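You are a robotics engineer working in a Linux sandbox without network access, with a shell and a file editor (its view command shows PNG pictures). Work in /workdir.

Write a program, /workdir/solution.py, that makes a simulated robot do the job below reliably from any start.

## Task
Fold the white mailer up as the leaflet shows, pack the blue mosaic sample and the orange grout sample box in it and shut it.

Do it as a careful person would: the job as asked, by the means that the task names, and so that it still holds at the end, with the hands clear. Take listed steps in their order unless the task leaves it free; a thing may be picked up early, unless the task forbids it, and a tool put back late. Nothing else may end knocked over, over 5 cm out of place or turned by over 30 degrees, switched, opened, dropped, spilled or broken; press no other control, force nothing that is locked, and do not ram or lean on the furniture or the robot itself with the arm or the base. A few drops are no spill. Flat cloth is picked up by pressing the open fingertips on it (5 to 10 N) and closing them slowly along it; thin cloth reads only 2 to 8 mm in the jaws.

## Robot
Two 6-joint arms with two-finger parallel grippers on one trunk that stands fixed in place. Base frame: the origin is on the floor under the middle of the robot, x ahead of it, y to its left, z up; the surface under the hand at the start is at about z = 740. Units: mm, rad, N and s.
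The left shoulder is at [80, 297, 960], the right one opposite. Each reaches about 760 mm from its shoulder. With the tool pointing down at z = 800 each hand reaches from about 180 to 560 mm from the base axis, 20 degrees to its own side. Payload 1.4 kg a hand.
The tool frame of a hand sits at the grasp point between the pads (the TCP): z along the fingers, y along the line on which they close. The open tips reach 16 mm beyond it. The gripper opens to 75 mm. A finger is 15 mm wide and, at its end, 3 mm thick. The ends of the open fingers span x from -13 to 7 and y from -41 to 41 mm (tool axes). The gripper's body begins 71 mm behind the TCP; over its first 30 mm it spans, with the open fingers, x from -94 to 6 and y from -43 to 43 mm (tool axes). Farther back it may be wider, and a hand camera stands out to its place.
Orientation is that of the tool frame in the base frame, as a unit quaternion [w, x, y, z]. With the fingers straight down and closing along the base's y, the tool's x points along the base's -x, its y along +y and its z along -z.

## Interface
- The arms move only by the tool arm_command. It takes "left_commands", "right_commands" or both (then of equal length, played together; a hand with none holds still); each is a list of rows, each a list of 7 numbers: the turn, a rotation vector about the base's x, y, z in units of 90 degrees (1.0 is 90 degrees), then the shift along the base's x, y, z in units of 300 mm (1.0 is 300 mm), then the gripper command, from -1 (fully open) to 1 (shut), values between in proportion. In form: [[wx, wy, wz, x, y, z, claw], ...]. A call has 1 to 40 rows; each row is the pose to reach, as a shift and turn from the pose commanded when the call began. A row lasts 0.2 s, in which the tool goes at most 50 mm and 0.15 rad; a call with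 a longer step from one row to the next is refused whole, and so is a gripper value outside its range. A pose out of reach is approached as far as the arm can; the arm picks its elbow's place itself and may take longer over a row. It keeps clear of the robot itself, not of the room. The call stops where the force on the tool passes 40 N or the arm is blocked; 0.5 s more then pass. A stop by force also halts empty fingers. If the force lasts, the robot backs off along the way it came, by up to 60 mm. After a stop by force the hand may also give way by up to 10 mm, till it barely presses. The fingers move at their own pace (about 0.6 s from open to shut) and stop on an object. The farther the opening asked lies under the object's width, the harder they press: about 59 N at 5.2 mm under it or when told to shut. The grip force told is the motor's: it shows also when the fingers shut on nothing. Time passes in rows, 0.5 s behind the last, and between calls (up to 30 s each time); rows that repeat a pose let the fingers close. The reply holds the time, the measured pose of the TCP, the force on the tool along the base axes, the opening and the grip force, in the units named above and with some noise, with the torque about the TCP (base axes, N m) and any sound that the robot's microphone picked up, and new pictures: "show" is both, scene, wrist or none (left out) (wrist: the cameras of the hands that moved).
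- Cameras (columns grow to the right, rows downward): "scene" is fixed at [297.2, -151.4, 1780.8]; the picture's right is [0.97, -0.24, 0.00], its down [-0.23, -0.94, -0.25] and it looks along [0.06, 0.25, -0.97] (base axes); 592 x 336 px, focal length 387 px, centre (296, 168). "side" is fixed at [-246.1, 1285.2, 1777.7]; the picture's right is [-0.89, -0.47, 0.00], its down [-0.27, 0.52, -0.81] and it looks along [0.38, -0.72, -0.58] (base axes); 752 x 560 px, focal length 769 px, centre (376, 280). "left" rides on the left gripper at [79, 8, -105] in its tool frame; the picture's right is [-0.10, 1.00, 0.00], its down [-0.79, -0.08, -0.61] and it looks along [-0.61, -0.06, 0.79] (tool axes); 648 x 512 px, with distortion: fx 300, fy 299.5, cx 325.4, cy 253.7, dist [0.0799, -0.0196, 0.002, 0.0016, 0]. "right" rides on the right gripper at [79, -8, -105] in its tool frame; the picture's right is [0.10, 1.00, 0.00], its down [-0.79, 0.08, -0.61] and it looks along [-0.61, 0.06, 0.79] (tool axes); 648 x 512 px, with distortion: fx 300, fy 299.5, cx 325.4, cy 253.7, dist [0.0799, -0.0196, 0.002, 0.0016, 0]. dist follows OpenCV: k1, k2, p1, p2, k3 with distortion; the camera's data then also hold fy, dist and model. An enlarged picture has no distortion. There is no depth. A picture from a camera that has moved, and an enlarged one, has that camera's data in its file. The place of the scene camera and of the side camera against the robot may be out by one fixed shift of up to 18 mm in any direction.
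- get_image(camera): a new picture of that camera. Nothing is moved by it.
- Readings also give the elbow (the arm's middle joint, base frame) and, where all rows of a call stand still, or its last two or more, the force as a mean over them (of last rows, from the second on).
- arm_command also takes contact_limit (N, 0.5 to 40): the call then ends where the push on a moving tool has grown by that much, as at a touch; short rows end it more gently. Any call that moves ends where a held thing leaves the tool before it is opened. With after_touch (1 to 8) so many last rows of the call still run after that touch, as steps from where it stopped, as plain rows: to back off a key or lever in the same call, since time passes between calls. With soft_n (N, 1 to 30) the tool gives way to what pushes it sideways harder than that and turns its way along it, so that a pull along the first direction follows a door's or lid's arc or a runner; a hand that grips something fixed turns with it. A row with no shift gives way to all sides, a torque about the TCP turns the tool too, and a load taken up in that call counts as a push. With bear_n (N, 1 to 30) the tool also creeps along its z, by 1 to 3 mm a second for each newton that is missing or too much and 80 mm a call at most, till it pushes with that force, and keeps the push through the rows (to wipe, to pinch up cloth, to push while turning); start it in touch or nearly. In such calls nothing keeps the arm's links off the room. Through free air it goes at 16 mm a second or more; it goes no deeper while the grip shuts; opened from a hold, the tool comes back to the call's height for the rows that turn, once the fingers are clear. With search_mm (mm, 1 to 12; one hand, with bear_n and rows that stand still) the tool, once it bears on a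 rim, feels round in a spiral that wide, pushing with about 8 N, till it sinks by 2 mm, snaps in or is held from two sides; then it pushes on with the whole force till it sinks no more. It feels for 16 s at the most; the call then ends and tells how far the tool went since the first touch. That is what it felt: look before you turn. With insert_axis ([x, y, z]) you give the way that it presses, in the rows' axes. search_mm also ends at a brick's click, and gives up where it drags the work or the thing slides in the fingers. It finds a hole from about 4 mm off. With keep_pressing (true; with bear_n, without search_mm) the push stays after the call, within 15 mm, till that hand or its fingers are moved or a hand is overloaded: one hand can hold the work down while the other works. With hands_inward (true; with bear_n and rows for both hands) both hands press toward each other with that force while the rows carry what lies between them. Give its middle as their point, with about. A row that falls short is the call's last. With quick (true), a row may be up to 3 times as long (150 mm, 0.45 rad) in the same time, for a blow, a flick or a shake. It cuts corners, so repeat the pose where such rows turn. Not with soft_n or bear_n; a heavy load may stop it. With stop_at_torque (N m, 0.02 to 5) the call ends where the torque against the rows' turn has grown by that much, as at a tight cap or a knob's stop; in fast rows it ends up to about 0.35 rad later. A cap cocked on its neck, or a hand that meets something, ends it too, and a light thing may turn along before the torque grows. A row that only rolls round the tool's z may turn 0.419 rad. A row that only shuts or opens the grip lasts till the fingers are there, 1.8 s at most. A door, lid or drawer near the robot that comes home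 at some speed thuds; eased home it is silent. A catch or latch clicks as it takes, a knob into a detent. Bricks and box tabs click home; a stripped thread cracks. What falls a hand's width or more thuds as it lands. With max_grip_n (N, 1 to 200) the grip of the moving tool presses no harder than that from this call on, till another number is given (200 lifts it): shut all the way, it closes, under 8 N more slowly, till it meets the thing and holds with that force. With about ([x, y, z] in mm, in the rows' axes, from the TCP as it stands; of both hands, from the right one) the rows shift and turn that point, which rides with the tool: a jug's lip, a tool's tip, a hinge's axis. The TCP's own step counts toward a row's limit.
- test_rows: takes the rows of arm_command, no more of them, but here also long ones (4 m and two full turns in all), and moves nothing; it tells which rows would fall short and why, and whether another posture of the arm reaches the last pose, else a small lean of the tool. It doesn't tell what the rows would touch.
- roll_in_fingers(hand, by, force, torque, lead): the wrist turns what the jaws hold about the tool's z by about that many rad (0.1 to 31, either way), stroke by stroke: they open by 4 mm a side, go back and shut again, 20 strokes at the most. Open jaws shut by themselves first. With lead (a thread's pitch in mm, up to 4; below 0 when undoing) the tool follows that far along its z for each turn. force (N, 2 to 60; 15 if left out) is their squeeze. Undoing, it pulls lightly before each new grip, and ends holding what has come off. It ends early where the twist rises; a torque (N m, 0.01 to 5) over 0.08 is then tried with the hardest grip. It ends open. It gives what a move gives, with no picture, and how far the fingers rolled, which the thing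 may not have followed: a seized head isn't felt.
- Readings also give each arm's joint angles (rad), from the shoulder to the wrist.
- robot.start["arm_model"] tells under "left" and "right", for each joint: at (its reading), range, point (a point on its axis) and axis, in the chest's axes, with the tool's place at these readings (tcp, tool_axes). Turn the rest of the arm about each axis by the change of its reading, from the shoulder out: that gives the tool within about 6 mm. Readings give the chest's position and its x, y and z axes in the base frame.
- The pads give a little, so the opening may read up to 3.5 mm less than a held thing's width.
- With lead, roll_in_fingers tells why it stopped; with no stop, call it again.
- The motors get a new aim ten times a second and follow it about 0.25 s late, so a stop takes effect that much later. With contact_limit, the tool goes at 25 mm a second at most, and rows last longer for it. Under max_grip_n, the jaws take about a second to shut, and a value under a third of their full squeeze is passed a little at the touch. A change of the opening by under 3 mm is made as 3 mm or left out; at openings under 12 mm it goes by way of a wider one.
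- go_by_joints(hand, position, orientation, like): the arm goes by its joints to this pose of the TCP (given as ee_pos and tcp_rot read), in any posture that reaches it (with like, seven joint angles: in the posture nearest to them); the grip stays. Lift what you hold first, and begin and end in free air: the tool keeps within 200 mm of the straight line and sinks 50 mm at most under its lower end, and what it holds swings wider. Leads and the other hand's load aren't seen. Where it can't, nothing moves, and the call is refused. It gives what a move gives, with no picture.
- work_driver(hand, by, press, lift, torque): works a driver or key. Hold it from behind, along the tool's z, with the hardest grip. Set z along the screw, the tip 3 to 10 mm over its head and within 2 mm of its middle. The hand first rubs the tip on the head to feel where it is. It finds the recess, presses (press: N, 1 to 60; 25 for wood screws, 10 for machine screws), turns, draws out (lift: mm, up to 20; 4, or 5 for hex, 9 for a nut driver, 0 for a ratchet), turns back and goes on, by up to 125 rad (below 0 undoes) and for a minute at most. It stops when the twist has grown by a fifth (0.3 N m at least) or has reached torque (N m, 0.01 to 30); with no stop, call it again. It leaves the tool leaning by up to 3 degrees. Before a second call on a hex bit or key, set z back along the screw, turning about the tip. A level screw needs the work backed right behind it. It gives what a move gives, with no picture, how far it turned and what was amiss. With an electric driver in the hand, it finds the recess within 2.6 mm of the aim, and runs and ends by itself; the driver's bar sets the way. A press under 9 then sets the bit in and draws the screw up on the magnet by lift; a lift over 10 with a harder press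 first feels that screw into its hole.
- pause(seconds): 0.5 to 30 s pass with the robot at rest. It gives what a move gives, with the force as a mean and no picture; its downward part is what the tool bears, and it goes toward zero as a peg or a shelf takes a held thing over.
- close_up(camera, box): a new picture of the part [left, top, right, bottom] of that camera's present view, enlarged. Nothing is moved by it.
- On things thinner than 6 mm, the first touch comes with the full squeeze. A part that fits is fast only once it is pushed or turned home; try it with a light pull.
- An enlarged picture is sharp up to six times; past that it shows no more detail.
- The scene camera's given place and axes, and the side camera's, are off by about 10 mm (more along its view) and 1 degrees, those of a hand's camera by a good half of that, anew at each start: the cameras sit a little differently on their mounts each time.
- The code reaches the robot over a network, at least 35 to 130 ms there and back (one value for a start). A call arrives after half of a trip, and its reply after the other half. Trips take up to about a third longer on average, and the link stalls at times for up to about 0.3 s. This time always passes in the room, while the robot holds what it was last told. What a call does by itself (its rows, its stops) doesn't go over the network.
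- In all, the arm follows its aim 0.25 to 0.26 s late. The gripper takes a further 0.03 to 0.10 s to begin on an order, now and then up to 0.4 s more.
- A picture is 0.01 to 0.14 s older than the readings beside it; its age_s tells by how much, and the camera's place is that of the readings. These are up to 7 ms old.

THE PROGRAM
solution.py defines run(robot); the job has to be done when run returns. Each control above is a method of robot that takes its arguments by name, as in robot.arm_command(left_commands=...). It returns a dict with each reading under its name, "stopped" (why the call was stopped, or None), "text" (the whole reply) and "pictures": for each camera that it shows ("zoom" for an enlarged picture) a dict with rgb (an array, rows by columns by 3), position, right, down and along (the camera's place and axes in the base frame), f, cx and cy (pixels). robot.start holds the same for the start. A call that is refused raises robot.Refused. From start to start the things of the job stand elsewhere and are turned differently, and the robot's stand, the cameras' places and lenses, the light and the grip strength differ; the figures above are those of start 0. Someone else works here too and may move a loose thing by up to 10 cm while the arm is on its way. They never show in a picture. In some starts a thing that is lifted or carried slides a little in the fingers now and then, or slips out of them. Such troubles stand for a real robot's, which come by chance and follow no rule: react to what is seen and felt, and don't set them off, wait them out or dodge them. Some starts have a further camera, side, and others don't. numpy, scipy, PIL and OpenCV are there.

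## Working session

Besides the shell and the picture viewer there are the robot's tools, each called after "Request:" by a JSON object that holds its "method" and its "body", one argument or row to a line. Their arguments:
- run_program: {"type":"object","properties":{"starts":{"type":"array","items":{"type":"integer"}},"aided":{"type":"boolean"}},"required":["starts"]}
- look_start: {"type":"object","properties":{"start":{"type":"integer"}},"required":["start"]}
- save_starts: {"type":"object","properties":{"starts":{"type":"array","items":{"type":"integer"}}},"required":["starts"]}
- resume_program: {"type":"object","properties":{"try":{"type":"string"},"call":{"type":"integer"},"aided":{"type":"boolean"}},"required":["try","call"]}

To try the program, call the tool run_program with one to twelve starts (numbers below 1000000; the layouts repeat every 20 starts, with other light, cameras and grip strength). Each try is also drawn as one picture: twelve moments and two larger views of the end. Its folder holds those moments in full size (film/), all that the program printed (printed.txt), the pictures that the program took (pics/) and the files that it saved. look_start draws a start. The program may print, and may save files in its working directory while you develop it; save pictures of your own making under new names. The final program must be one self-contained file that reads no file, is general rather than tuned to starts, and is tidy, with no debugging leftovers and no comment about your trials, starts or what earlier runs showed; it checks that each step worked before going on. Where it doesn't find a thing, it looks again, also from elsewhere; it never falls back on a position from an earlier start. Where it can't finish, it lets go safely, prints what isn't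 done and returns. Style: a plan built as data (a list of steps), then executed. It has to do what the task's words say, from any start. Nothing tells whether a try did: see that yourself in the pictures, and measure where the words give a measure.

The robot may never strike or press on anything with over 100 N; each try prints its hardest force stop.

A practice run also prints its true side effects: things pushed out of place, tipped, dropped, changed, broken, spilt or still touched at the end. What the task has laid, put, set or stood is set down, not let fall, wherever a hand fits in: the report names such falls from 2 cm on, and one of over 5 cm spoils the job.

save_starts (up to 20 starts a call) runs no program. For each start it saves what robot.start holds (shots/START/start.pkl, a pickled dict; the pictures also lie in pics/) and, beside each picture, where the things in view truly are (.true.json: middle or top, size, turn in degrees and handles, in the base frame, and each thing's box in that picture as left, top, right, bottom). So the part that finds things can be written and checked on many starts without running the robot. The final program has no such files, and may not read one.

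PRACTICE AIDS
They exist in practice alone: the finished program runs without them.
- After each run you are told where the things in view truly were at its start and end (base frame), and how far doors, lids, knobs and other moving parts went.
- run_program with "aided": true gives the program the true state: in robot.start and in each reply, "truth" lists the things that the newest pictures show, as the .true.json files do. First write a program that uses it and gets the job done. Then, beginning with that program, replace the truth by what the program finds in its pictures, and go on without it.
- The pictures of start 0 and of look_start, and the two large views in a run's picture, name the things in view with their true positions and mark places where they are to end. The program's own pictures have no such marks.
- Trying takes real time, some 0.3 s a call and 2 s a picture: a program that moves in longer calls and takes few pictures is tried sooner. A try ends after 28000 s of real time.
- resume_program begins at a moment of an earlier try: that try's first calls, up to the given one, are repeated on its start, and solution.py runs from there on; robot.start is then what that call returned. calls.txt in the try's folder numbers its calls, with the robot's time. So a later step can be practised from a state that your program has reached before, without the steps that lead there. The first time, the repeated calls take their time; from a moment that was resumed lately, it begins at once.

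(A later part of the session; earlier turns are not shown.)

```bash
cd /workdir/dev; ls; wc -l *.py
```

```text
box.py
calib.py
core.py
dev2.py
draw.py
dry2.py
folds.py
job.py
last.sh
mk2.sh
mont.py
old
ortho.py
plan0.py
rig.py
vis.py
wr.py
x1.py
  136 box.py
  123 calib.py
  125 core.py
   86 dev2.py
   21 draw.py
   46 dry2.py
   95 folds.py
  134 job.py
   12 mont.py
   14 ortho.py
   26 plan0.py
  204 rig.py
   28 vis.py
    8 wr.py
    6 x1.py
 1064 total
```

```bash
cd /workdir/dev; cat core.py vis.py rig.py
```

```text
import math
from itertools import product
import numpy as np
import cv2
from scipy.ndimage import map_coordinates
from scipy.spatial.distance import cdist
from scipy.spatial.transform import Rotation

# ---------------------------------------------------------------- geometry

def vec(*a):
    return np.array(a, float)


def unit(v):
    v = np.asarray(v, float)
    return v / np.linalg.norm(v)


def cross(a, b):
    return vec(a[1] * b[2] - a[2] * b[1], a[2] * b[0] - a[0] * b[2], a[0] * b[1] - a[1] * b[0])


def rot(w):
    return cv2.Rodrigues(np.asarray(w, float))[0]


def rotvec(R):
    return Rotation.from_matrix(R).as_rotvec()


def rx(deg):
    return rot([math.radians(deg), 0, 0])


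def ry(deg):
    return rot([0, math.radians(deg), 0])


def rz(deg):
    return rot([0, 0, math.radians(deg)])


def sind(deg):
    return math.sin(math.radians(deg))


def cosd(deg):
    return math.cos(math.radians(deg))


def frame(z, x):
    """Tool axes with the fingers along z and the camera's side toward x."""
    z = unit(z)
    x = unit(np.asarray(x, float) - z * np.dot(x, z))
    return np.column_stack([x, cross(z, x), z])


# ---------------------------------------------------------------- the arms

TIP = 16.0
TABLE = 740.0
SHOULDER = {"left": vec(60, 300, 960), "right": vec(60, -300, 960)}
Q_MIN = vec(-2.58, -1.535, 0.40, -1.535, -1.535, -2.059)
Q_MAX = vec(2.58, 2.059, 3.054, 1.535, 1.535, 2.059)
FLANGE = np.array([[0, 0, 1.0], [0, 1, 0], [-1, 0, 0]])
STIFFNESS = vec(80, 80, 80, 10, 10, 10)
DEAD_BAND = vec(0.0045, 0.014, 0.011, 0.009, 0.009, 0.007)
SAG = vec(0, -0.003, 0, -0.002, -0.001, 0)


def chain(side, q):
    """Fingertip, tool axes, and each joint's point and axis."""
    R = rot([0, 0, q[0]])
    across = R[:, 1]
    shoulder = SHOULDER[side] + 20 * R[:, 0]
    elbow = shoulder + R @ rot([0, q[1], 0]) @ vec(0, 0, 264)
    wrist = elbow + R @ rot([0, q[1] + q[2] - math.pi / 2, 0]) @ vec(245, 0, 60)
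    R = R @ rot([0, q[1] + q[2] + q[3] - math.pi / 2, 0])
    centre, yaw_axis = wrist + 74 * R[:, 0], R[:, 2]
    R = R @ rot([0, 0, q[4]]) @ rot([q[5], 0, 0]) @ FLANGE
    points = np.array([SHOULDER[side], shoulder, elbow, wrist, centre, centre])
    axes = np.array([vec(0, 0, 1), across, across, across, yaw_axis, R[:, 2]])
    return centre + R @ vec(44, 0, 166.3 + TIP), R, points, axes


def solve(side, tip, R):
    """Joint angles that put the fingertip there, or None."""
    w = tip - R @ vec(44, 0, 166.3 + TIP) - SHOULDER[side]
    q1 = math.atan2(w[1], w[0])
    local = rot([0, 0, -q1]) @ R
    q5 = math.asin(np.clip(local[1, 2], -1, 1))
    pitch = math.atan2(-local[2, 2], local[0, 2])
    r, h = math.hypot(w[0], w[1]) - 20 - 74 * math.cos(pitch), w[2] + 74 * math.sin(pitch)
    fore = math.hypot(245, 60)
    c = (r * r + h * h - 264 ** 2 - fore ** 2) / (2 * 264 * fore)
    if abs(c) > 1:
        return None
    bend = math.acos(c)
    q2 = math.atan2(r, h) - math.atan2(fore * math.sin(bend), 264 + fore * math.cos(bend))
    q3 = bend + math.atan2(60, 245)
    q4 = (pitch - q2 - q3 + 1.5 * math.pi) % (2 * math.pi) - math.pi
    roll = (rot([0, pitch, 0]) @ rot([0, 0, q5])).T @ local @ FLANGE.T
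    return vec(q1, q2, q3, q4, q5, math.atan2(roll[2, 1], roll[1, 1]))


def slack(q):
    """How far (rad) a posture is from the nearest joint limit."""
    return -9.0 if q is None else min((q - Q_MIN).min(), (Q_MAX - q).min())


def jacobian(side, q):
    tip, _, points, axes = chain(side, q)
    return np.vstack([np.cross(axes, tip - points).T, axes.T])


def gravity_torque(side, q):
    tip, R, P, A = chain(side, q)
    centres = np.array([(P[1] + P[2]) / 2, (P[2] + P[3]) / 2, (P[3] + P[4]) / 2, P[4], tip + R @ vec(-40, 0, -100)])
    weights = vec(1.47, 0.98, 0.47, 0.4, 0.72) * 9.81e-3
    torque = np.zeros(6)
    for j in range(1, 6):
        arm = weights[j - 1:] @ (centres[j - 1:] - P[j])
        torque[j] = arm[0] * A[j][1] - arm[1] * A[j][0]
    return torque


# ---------------------------------------------------------------- cameras

def axes_of(pic):
    return Rotation.from_matrix(np.column_stack([pic["right"], pic["down"], pic["along"]])).as_matrix()


def project(pic, Q):
    """Pixels of points given in the camera's frame."""
    z = np.maximum(Q[..., 2], 1e-3)
    x, y = Q[..., 0] / z, Q[..., 1] / z
    if "dist" in pic:
        k1, k2, p1, p2, k3 = pic["dist"]
        r2 = np.minimum(x * x + y * y, 2.5)
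        d = 1 + k1 * r2 + k2 * r2 ** 2 + k3 * r2 ** 3
        x, y = x * d + 2 * p1 * x * y + p2 * (r2 + 2 * x * x), y * d + p1 * (r2 + 2 * y * y) + 2 * p2 * x * y
    return np.stack([pic["cx"] + pic["f"] * x, pic["cy"] + pic.get("fy", pic["f"]) * y], -1)


def rays(pic, uv):
    K = np.array([[pic["f"], 0, pic["cx"]], [0, pic.get("fy", pic["f"]), pic["cy"]], [0, 0, 1.0]])
    xy = cv2.undistortPoints(np.asarray(uv, float).reshape(-1, 1, 2), K, np.array(pic.get("dist", [0] * 5), float))
    return np.column_stack([xy.reshape(-1, 2), np.ones(len(xy))])


def sample(image, uv, order=1):
    return map_coordinates(image, [uv[..., 1] - 0.5, uv[..., 0] - 0.5], order=order, mode="nearest")


# ---------------------------------------------------------------- the hands

WIDE = 75.0
ERROR_PRIOR = vec(*[0] * 12, 0.6e-3, 1e-3, 10e-3, 3e-3, 0, 0, 0, 0, -0.006)
ERROR_SIGMA = vec(0.02, 0.02, 0.02, 0.05, 0.05, 0.06, 6, 6, 6, 0.008, 0.008, 0.008,
                  0.5e-3, 1e-3, 3e-3, 3e-3, 2, 2, 1.5, 0.003, 0.003)
PLAY = vec(0.0025, 0.0006, 0, 0, 0.0012, 0.001)
FLEX = vec(0.06, 0.06, 0.07, 0.08, 0.06, 0.06)


def rows_between(side, q0, q1):
    """How many rows a straight way in the joints needs."""
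    fastest = 0
    poses = [chain(side, q0 + (q1 - q0) * t)[:2] for t in np.linspace(0, 1, 9 if np.abs(q1 - q0).max() > 0.1 else 2)]
    for (p0, R0), (p1, R1) in zip(poses, poses[1:]):
        shift = np.linalg.norm(p1 - p0 - TIP * (R1 - R0)[:, 2])
        fastest = max(fastest, shift / 44, np.linalg.norm(rotvec(R1 @ R0.T)) / 0.135)
    return max(1, math.ceil(fastest * (len(poses) - 1)))


class Hand:
    """One arm: its readings, what it was last told, and how its readings err."""

    def __init__(self, side, start):
        self.side = side
        self.error = ERROR_PRIOR.copy()
        self.read(start)
        self.aim = self.q.copy()
        self.way = np.zeros(6)
        self.jaws = min(self.gap, WIDE)
        self.push = np.zeros(6)
        self.goal = self.pose()
        pic, (tip, R, _, _) = start["pictures"][side], chain(side, self.q)
        self.mount = R.T @ (pic["position"] - tip), R.T @ axes_of(pic)

    def read(self, reply):
        j, s = reply[self.side + "_joint angles"], (-1 if self.side == "left" else 1)
        q = vec(s * j[0], j[1], j[3], j[4], -s * (j[5] - math.pi / 2), s * j[6])
        self.q = q
        self.gap = reply[self.side + "_finger_gap"]
        self.grip = reply[self.side + "_grip_force"]
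        self.force = np.array(reply[self.side + "_ft_force"], float)

    def drift(self, q, error):
        return error[:6] + vec(0, *error[12:16], 0) * gravity_torque(self.side, q)

    def model(self, q, give, error):
        """True fingertip pose for these motor angles."""
        tip, R, _, _ = chain(self.side, q + self.drift(q, error) - give)
        tilt, foot = rot([*error[19:21], 0]), SHOULDER[self.side]
        return foot + error[16:19] + tilt @ (tip - foot), tilt @ R

    def lean(self):
        """How far the links trail their motors, by play and by bending under a push."""
        lag = self.aim - self.q
        return PLAY * np.tanh(lag / 0.003) + FLEX * (lag - np.clip(lag, SAG - DEAD_BAND, SAG + DEAD_BAND))

    def pose(self):
        return self.model(self.q, self.lean(), self.error)

    def felt(self):
        """The force with which the fingertip pushes, as the joints' lag shows it."""
        A = jacobian(self.side, self.q)[:3].T / 1000 / (STIFFNESS * DEAD_BAND)[:, None]
        return np.linalg.solve(A.T @ A + 0.01 * np.eye(3), A.T @ ((self.aim - self.q - SAG) / DEAD_BAND))

    def lens(self, error):
        return self.mount[0] + error[6:9], rot(error[9:12]) @ self.mount[1]

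    def camera(self):
        (tip, R), (p, C) = self.pose(), self.lens(self.error)
        return tip + R @ p, R @ C

    def posture(self, tip, R):
        """Motor angles for a true fingertip pose, or None."""
        tilt, foot = rot([*self.error[19:21], 0]), SHOULDER[self.side]
        q = solve(self.side, foot + tilt.T @ (tip - foot - self.error[16:19]), tilt.T @ R)
        return None if q is None else q - self.drift(q, self.error)


class Trouble(Exception):
    pass


class Rig:
    """Both hands, moved along true fingertip paths in spite of soft, sticky joints."""

    def __init__(self, robot):
        self.robot = robot
        self.reply = robot.start
        self.hands = {side: Hand(side, robot.start) for side in SHOULDER}
        self.views = {k: v for k, v in robot.start["pictures"].items() if k not in SHOULDER}

    def call(self, name, **args):
        self.reply = getattr(self.robot, name)(**args)
        if "left_ee_pos" in self.reply:
            for hand in self.hands.values():
                hand.read(self.reply)
        return self.reply

    def send(self, aims, **options):
        """Plays lists of (joint aim, jaws), one list for each moving hand."""
        count = max(len(a) for a in aims.values())
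        aims = {s: a + [a[-1]] * (count - len(a)) for s, a in aims.items()}
        steps = {s: [] for s in aims}
        last = {s: self.hands[s].aim for s in aims}
        for k in range(count):
            parts = max(rows_between(s, last[s], a[k][0]) for s, a in aims.items())
            for s, a in aims.items():
                steps[s] += [(last[s] + (a[k][0] - last[s]) * (i + 1) / parts, a[k][1]) for i in range(parts)]
                last[s] = a[k][0]
        total = len(next(iter(steps.values())))
        for first in range(0, total, 40):
            args = {}
            for s, a in steps.items():
                p0, R0, _, _ = chain(s, self.hands[s].aim)
                rows = []
                for q, jaws in a[first:first + 40]:
                    p, R, _, _ = chain(s, q)
                    shift = p - p0 - TIP * (R - R0)[:, 2]
                    rows.append([*map(float, rotvec(R @ R0.T) / (math.pi / 2)), *map(float, shift / 300), float(np.clip(1 - 2 * jaws / WIDE, -1, 1))])
                args[s + "_commands"] = rows
            if first + 40 >= total:
                args.update(options)
            reply = self.call("arm_command", **args)
            halted = reply["stopped"] or "short" in reply["text"]
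            for s, a in steps.items():
                hand = self.hands[s]
                hand.aim, hand.jaws = a[first:first + 40][-1]
                if halted:
                    hand.aim = hand.q.copy()
                    hand.goal, hand.push = hand.pose(), np.zeros(6)
            if halted:
                raise Trouble("the arm was stopped: " + str(reply["stopped"] or reply["text"]))

    def aims_along(self, side, stops, step=30.0, turn=7.0):
        """Joint aims through stops (tip, axes, jaws, push); None keeps the last value."""
        hand = self.hands[side]
        (tip0, R0), jaws, push0 = hand.goal, hand.jaws, hand.push
        q0, out = hand.q, []
        for stop in stops:
            tip, R, jaws, push = [b if a is None else a for a, b in zip([*stop, None, None, None], (tip0, R0, jaws, push0))]
            push, w = np.r_[push, 0, 0, 0, 0, 0][:6], rotvec(R @ R0.T)
            n = max(1, math.ceil(np.linalg.norm(tip - tip0) / step), math.ceil(math.degrees(np.linalg.norm(w)) / turn),
                    math.ceil(np.linalg.norm((push - push0)[:3]) / 4))
            for t in np.arange(1, n + 1) / n:
                q = hand.posture(tip0 + t * (tip - tip0), rot(t * w) @ R0)
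                if slack(q) < 0:
                    raise Trouble("the %s hand cannot reach %s" % (side, np.round(tip)))
                hand.way = np.clip(hand.way + (q - q0) / 0.0015, -1, 1)
                load = jacobian(side, q).T @ (push0 + t * (push - push0)) / 1000
                out.append((np.clip(q + SAG + (DEAD_BAND + PLAY) * hand.way + load * (1 + FLEX) / STIFFNESS, Q_MIN, Q_MAX), jaws))
                q0 = q
            tip0, R0, push0 = tip, R, push
        hand.goal, hand.push = (tip0, R0), push0
        return out

    def move(self, paths, step=30.0, turn=7.0, rest=1, **options):
        aims = {s: self.aims_along(s, stops, step, turn) for s, stops in paths.items()}
        self.send({s: a + [a[-1]] * rest for s, a in aims.items()}, **options)

    def swing(self, side, postures, jaws=None, **options):
        """Goes by the joints through these postures, in free air."""
        hand, aims = self.hands[side], []
        for q0, q in zip([hand.q, *postures], postures):
            hand.way = np.clip((q - q0) / 0.0015, -1, 1)
            aims.append((q + SAG + DEAD_BAND * hand.way, hand.jaws if jaws is None else jaws))
        hand.goal, hand.push = hand.model(postures[-1], PLAY * hand.way, hand.error), np.zeros(6)
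        self.send({side: aims + aims[-1:]}, **options)

    def settle(self, *sides, within=1.2, tries=3):
        """Trims the aim of free hands till their tips stand at the goal."""
        for _ in range(tries):
            aims = {}
            for s in sides:
                hand = self.hands[s]
                if np.linalg.norm(hand.pose()[0] - hand.goal[0]) < within:
                    continue
                miss = hand.posture(*hand.goal) - hand.posture(*hand.pose())
                way = np.sign(miss) * (np.abs(miss) * np.linalg.norm(jacobian(s, hand.q)[:3], axis=0) > 0.4)
                lead = way * np.maximum(way * (hand.aim - hand.q), 0.8 * DEAD_BAND + way * SAG)
                hand.way = np.where(way == 0, hand.way, way)
                aims[s] = [(np.clip(np.where(way == 0, hand.aim, hand.q + miss + lead), Q_MIN, Q_MAX), hand.jaws)] * 2
            if not aims:
                return
            self.send(aims)

    def anchor(self, side):
        """Takes the place where the hand stands as its goal."""
        hand = self.hands[side]
        hand.goal, hand.way = hand.pose(), np.zeros(6)

    def touch(self, side, way, far, force=5.0, step=1.5):
        """Feels along way till the tip meets something; returns whether it did."""
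        hand = self.hands[side]
        start, R = hand.goal
        for k in range(1, int(far / step) + 1):
            before = hand.pose()[0]
            self.move({side: [(start + way * step * k, R)]}, rest=0)
            if k > 1 and hand.felt() @ way > force and (hand.pose()[0] - before) @ way < 0.5 * step:
                self.anchor(side)
                return True
        return False
```

```bash
cd /workdir/dev; cat calib.py box.py
```

```text
# ---------------------------------------------------------------- the flat blank as a calibration target

OUTLINE = [
    [(-126.7, 11), (-126.7, 100)], [(-124.5, 100), (-122.5, 135)], [(-122, 135), (-110, 159.5), (-70, 159.5)],
    [(-65.5, 160), (-65.5, 166.5)], [(-61.7, 168), (-58.2, 233.6), (-46, 233.6)], [(-21, 233.6), (21, 233.6)],
    [(46, 233.6), (58.2, 233.6), (61.7, 168)], [(65.5, 166.5), (65.5, 160)],
    [(70, 159.6), (110.2, 159.6), (122.5, 135)], [(123, 135), (125, 100)],
    [(131, 97.5), (135.2, 109.5), (147.5, 122.6), (165.8, 136.3), (183, 146), (227.5, 146), (245, 92)],
    [(254, 87.5), (290, 87.5)], [(309.5, 67), (309.5, 0)],
    [(46.8, 99), (20.5, 99), (20.5, 94.6), (46.8, 94.6), (46.8, 99)],
    [(-20.5, 99), (-46.8, 99), (-46.8, 94.6), (-20.5, 94.6), (-20.5, 99)]]
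APEXES = np.array([[5.5, -38.7, -0.5], [5.5, 38.7, -0.5]])


def outline_points():
    points, normals = [], []
    for line in OUTLINE:
        for a, b in zip(np.array(line, float), np.array(line[1:], float)):
            length = np.linalg.norm(b - a)
            t = (b - a) / length
            for s in np.arange(1.5, length - 1.2, 3):
                for m in (1, -1):
                    points.append([a[0] + s * t[0], m * (a[1] + s * t[1]), 3])
                    normals.append([-t[1], m * t[0], 0])
    return np.array(points), np.array(normals)


def fit_blank(pic, p, C, reaches=(34, 24, 14, 8, 4, 3)):
    """Refines a camera's pose (p, C) in the blank's frame; returns it with the count of matched edge points."""
    P, N = outline_points()
    blue = cv2.GaussianBlur(pic["rgb"][..., 2].astype(np.float32), (0, 0), 0.7)
    dark = (cv2.GaussianBlur(pic["rgb"].max(2), (0, 0), 1.5) < 60).astype(np.uint8)
    dark = cv2.dilate(cv2.morphologyEx(dark, cv2.MORPH_OPEN, np.ones((9, 9))), np.ones((11, 11)))
    size = vec(*blue.shape[::-1])
    index = np.arange(len(P))
    for reach in reaches:
        uv = project(pic, (P - p) @ C)
        along = project(pic, (P + np.cross(N, [0, 0, 0.5]) - p) @ C) - uv
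        n = along[:, ::-1] * [1, -1] / (np.linalg.norm(along, axis=1)[:, None] + 1e-9)
        n *= np.sign(((project(pic, (P + 0.5 * N - p) @ C) - uv) * n).sum(1))[:, None]
        s = np.arange(-reach - 1, reach + 1.01, 0.5)
        line = uv[:, None] + s[None, :, None] * n[:, None]
        profile = sample(blue, line)
        fall = (profile[:, :-2] - profile[:, 2:]) * (1 - sample(dark, line, 0)[:, 1:-1])
        k = np.clip(np.argmax(fall * (1 - 0.5 * (s[1:-1] / reach) ** 2), 1), 1, fall.shape[1] - 2)
        a, b, c = fall[index, k - 1], fall[index, k], fall[index, k + 1]
        found = uv + n * (s[1:-1][k] + 0.5 * np.clip(0.5 * (a - c) / np.minimum(a - 2 * b + c, -1e-3), -1, 1))[:, None]
        seen = ((P - p) @ C[:, 2] > 30) & (uv > 4).all(1) & (uv < size - 4).all(1) & (b > 6)

        def miss(x):
            return ((project(pic, (P - p - x[:3]) @ rot(x[3:] / 200) @ C) - found) * n).sum(1)

        for _ in range(4):
            r = miss(np.zeros(6))
            J = np.column_stack([(miss(e) - r) / 1e-3 for e in np.eye(6) * 1e-3])
            w = seen / (1 + (r / max(0.5, reach / 6)) ** 2) ** 2
            information = J.T @ (J * w[:, None])
            x = -np.linalg.solve(information + 0.01 * np.eye(6), J.T @ (w * r))
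            p, C = p + x[:3], rot(x[3:] / 200) @ C
    good = seen & (np.abs(r) < 1.2)
    return p, C, information, good.sum(), good.sum() / max(seen.sum(), 1)


def find_apexes(pics):
    """Pixels of the two open fingertips, from pictures with changing backgrounds."""
    steady = np.percentile([pic["rgb"][..., 2] for pic in pics], 85, axis=0).astype(np.float32)
    out = []
    for a, b in ((170, 328), (328, 490)):
        part = steady[150:300, a:b]
        level = (np.percentile(part[-25:], 5) + np.median(part[:30])) / 2
        big = cv2.resize(part, None, fx=8, fy=8, interpolation=cv2.INTER_CUBIC)
        _, labels, stats, _ = cv2.connectedComponentsWithStats((big < level).astype(np.uint8))
        v, u = np.nonzero(labels == 1 + np.argmax(stats[1:, 4]))
        out.append((a + (u[v < v.min() + 8].mean() + 0.5) / 8, 150 + v.min() / 8))
    return np.array(out)


def adjust(rig, shots, place):
    """Fits both arms' errors and the blank's place (x, y, heading) to the shots."""
    sides, n = list(shots), len(ERROR_PRIOR)
    apexes = {s: find_apexes([shot["pic"] for shot in shots[s]]) for s in sides if len(shots[s]) >= 3}

    def misfit(x, side):
        hand, error = rig.hands[side], ERROR_PRIOR + x[:n] * ERROR_SIGMA
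        origin, B = vec(place[0] + x[n], place[1] + x[n + 1], TABLE), rz(place[2] + x[n + 2] / 4)
        lens_p, lens_C = hand.lens(error)
        out = [x[:n]]
        for shot in shots[side]:
            tip, R = hand.model(shot["q"], shot["lean"], error)
            E = B.T @ R @ lens_C @ shot["C"].T
            out.append(shot["weight"] @ vec(*(B.T @ (tip + R @ lens_p - origin) - shot["p"]), 200 * E[2, 1], 200 * E[0, 2], 200 * E[1, 0]))
        if side in apexes:
            out.append(3 * (project(shots[side][0]["pic"], (APEXES - lens_p) @ lens_C) - apexes[side]).ravel())
        return np.concatenate(out)

    x = np.concatenate([(rig.hands[s].error - ERROR_PRIOR) / ERROR_SIGMA for s in sides] + [np.zeros(3)])
    for _ in range(4):
        H, g = np.diag([0.0] * (len(x) - 3) + [0.003] * 3), np.zeros(len(x))
        for k, s in enumerate(sides):
            own = np.r_[k * n:k * n + n, len(x) - 3:len(x)]
            r = misfit(x[own], s)
            J = np.column_stack([(misfit(x[own] + e, s) - r) / 1e-3 for e in np.eye(n + 3) * 1e-3])
            w = np.ones(len(r))
            w[n:] = 1 / np.sqrt(1 + (r[n:] / 2) ** 2)
            H[np.ix_(own, own)] += J.T @ (J * w[:, None])
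            g[own] += J.T @ (w * r)
        x -= np.linalg.solve(H, g)
    for k, s in enumerate(sides):
        rig.hands[s].error = ERROR_PRIOR + x[k * n:k * n + n] * ERROR_SIGMA
        rig.hands[s].misfit = np.sqrt(np.mean(misfit(np.r_[x[k * n:k * n + n], x[-3:]], s)[n:] ** 2))
    return place + x[-3:] * [1, 1, 0.25]


def shot_of(hand, pic, place):
    origin, B = vec(place[0], place[1], TABLE), rz(place[2])
    p, C = hand.camera()
    p, C, information, count, share = fit_blank(pic, B.T @ (p - origin), B.T @ C)
    if count < 100 or share < 0.6:
        return None
    spread = np.linalg.inv(information + 1e-4 * np.eye(6)) * 2 + np.diag([0.6] * 3 + [0.4] * 3) ** 2
    return dict(pic=pic, q=hand.q.copy(), lean=hand.lean(), p=p, C=C, weight=np.linalg.cholesky(np.linalg.inv(spread)).T)


# ---------------------------------------------------------------- the mailer as hinged panels

def mailer_panels():
    """name: (parent, a point of its crease, the way from the crease to its far edge, outline on the flat blank)."""
    def band(a, b, half):
        return [(a, -half), (b, -half), (b, half), (a, half)]

    panels = {"floor": (None, (0, 0), (1, 0), band(-64, 64, 103)),
              "front": ("floor", (-64, 0), (-1, 0), band(-126.7, -64, 100)),
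              "back": ("floor", (64, 0), (1, 0), band(64, 127, 100)),
              "lid": ("back", (127, 0), (1, 0), band(127, 251, 92)),
              "flap": ("lid", (251, 0), (1, 0), [(251, -87.5), (296, -87.5), (309.5, -73), (309.5, 73), (296, 87.5), (251, 87.5)])}
    ear = [(70, 100), (125, 100), (122.5, 135), (110.2, 159.5), (70, 159.5)]
    wing = [(129.5, 92), (245, 92), (227.5, 146), (183, 146), (165.8, 136.3), (147.5, 122.6), (135.2, 109.5)]
    for side, s in (("left", 1), ("right", -1)):
        for name, parent, crease, outline in (
                ("front ear", "front", 100, [(-x, y) for x, y in ear]), ("back ear", "back", 100, ear), ("wing", "lid", 92, wing),
                ("outer", "floor", 103, [(-65.5, 103), (65.5, 103), (65.5, 166), (-65.5, 166)]),
                ("top", side + " outer", 166, [(-62, 166), (62, 166), (62, 173), (-62, 173)]),
                ("inner", side + " top", 173, [(-61.5, 173), (61.5, 173), (58.2, 233.6), (-58.2, 233.6)])):
            panels[side + " " + name] = (parent, (0, s * crease), (0, s), [(x, s * y) for x, y in outline])
    return panels


PANELS = mailer_panels()
UP, DOWN = vec(0, 0, 1), vec(0, 0, -1)


def folded(angles):
    """Each panel's turn and shift from the flat blank, in the mailer's frame."""
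    frames = {"floor": (np.eye(3), np.zeros(3))}
    for name, (parent, point, way, _) in PANELS.items():
        if parent:
            R0, t0 = frames[parent]
            R, p = rot(cross(vec(*way, 0), UP) * math.radians(angles.get(name, 0))), vec(*point, 1.5)
            frames[name] = R0 @ R, t0 + R0 @ (p - R @ p)
    return frames


def half_planes(outline):
    P = np.array(outline, float)
    N = (np.roll(P, -1, 0) - P)[:, ::-1] * [1, -1]
    N *= np.sign(((P - P.mean(0)) * N).sum(1))[:, None] / np.linalg.norm(N, axis=1)[:, None]
    return N, (N * P).sum(1)


BORDERS = {name: half_planes(panel[3]) for name, panel in PANELS.items()}


def panel_distance(name, frame_, points):
    Q = (points - frame_[1]) @ frame_[0]
    N, d = BORDERS[name]
    beside, above = (Q[:, :2] @ N.T - d).max(1), np.abs(Q[:, 2] - 1.5) - 1.5
    return np.hypot(np.maximum(beside, 0), np.maximum(above, 0)) + np.minimum(np.maximum(beside, above), 0)


# ---------------------------------------------------------------- the robot as balls

def beads(a, b, radius, count):
    return np.column_stack([np.linspace(a, b, count), np.full(count, radius)])


def finger_balls():
    balls = []
    for depth in (1.5, 4, 7, 10, 14, 18, 23, 28, 34, 41, 49, 58, 68):
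        r = np.interp(depth, (0, 16, 36, 56, 66), (3, 6, 12, 22, 27)) / 2
        back = np.interp(depth, (0, 16, 36, 51, 66), (-6, -20, -41, -58, -96))
        balls.append(beads((back + r, r, -depth), (6 - r, r, -depth), r, math.ceil((6 - back) / r / 1.7)))
    return np.vstack(balls)


FINGER = finger_balls()
PALM = np.vstack([beads((-82, y, -96), (-6, y, -96), 14, 5) for y in (-30, -10, 10, 30)]
                 + [beads((-44, 0, -125), (-44, 0, -200), 29, 5), beads((0, 0, -134), (65, 0, -134), 7, 6)])


def arm_balls(side, q, gap):
    """Balls (x, y, z, radius) that fill the hand and the arm; the two fingers come first."""
    tip, R, P, A = chain(side, q)
    finger = FINGER + [0, gap / 2, 0, 0]
    tool = np.vstack([finger, finger * [1, -1, 1, 1], PALM, [85, 8 if side == "left" else -8, -134, 22]])
    tool[:, :3] = tip + tool[:, :3] @ R.T
    return np.vstack([tool, beads(P[4] - 20 * A[4], P[4] + 65 * A[4], 30, 5),
                      beads(P[3], 0.6 * P[3] + 0.4 * P[4] + 40 * A[4], 32, 3), beads(P[3], P[2], 32, 9)])


def block_distance(points, low, high):
    d = np.maximum(vec(*low) - points, points - vec(*high))
    return np.linalg.norm(np.maximum(d, 0), axis=1) + np.minimum(d.max(1), 0)


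class Mailer:
    """Where the mailer lies (x, y, heading) and how far each crease is folded."""

    def __init__(self, place, angles=()):
        self.place, self.angles = np.array(place, float), dict(angles)

    def but(self, angles=(), place=None):
        return Mailer(self.place if place is None else place, {**self.angles, **dict(angles)})

    def way(self, *v):
        return rz(self.place[2]) @ vec(*v)

    def at(self, *p):
        return vec(*self.place[:2], TABLE) + self.way(*p)

    def frames(self):
        B = rz(self.place[2])
        return {name: (B @ R, self.at(*t)) for name, (R, t) in folded(self.angles).items()}


class Crease:
    """Places and tool axes round a panel's crease; angles count from the panel lying flat."""

    def __init__(self, mailer, name):
        parent, point, way, _ = PANELS[name]
        R, t = mailer.frames()[parent]
        self.origin, self.out, self.up = R @ vec(*point, 1.5) + t, R @ vec(*way, 0), R[:, 2]
        self.along = R @ vec(abs(way[1]), abs(way[0]), 0)

    def ray(self, angle):
        return self.out * cosd(angle) + self.up * sind(angle)

    def at(self, along, radius, angle=0, above=0):
        return self.origin + along * self.along + radius * self.ray(angle) + above * self.ray(angle + 90)

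    def axes(self, roll, lean, flip):
        """Jaws across the crease: square to a panel at the angle roll, leaning along the crease."""
        y, z = flip * self.ray(roll), -cosd(lean) * self.ray(roll + 90) - sind(lean) * self.along
        return np.column_stack([cross(y, z), y, z])

    def locate(self, point):
        d = point - self.origin
        return d @ self.along, d @ self.out, d @ self.up
```

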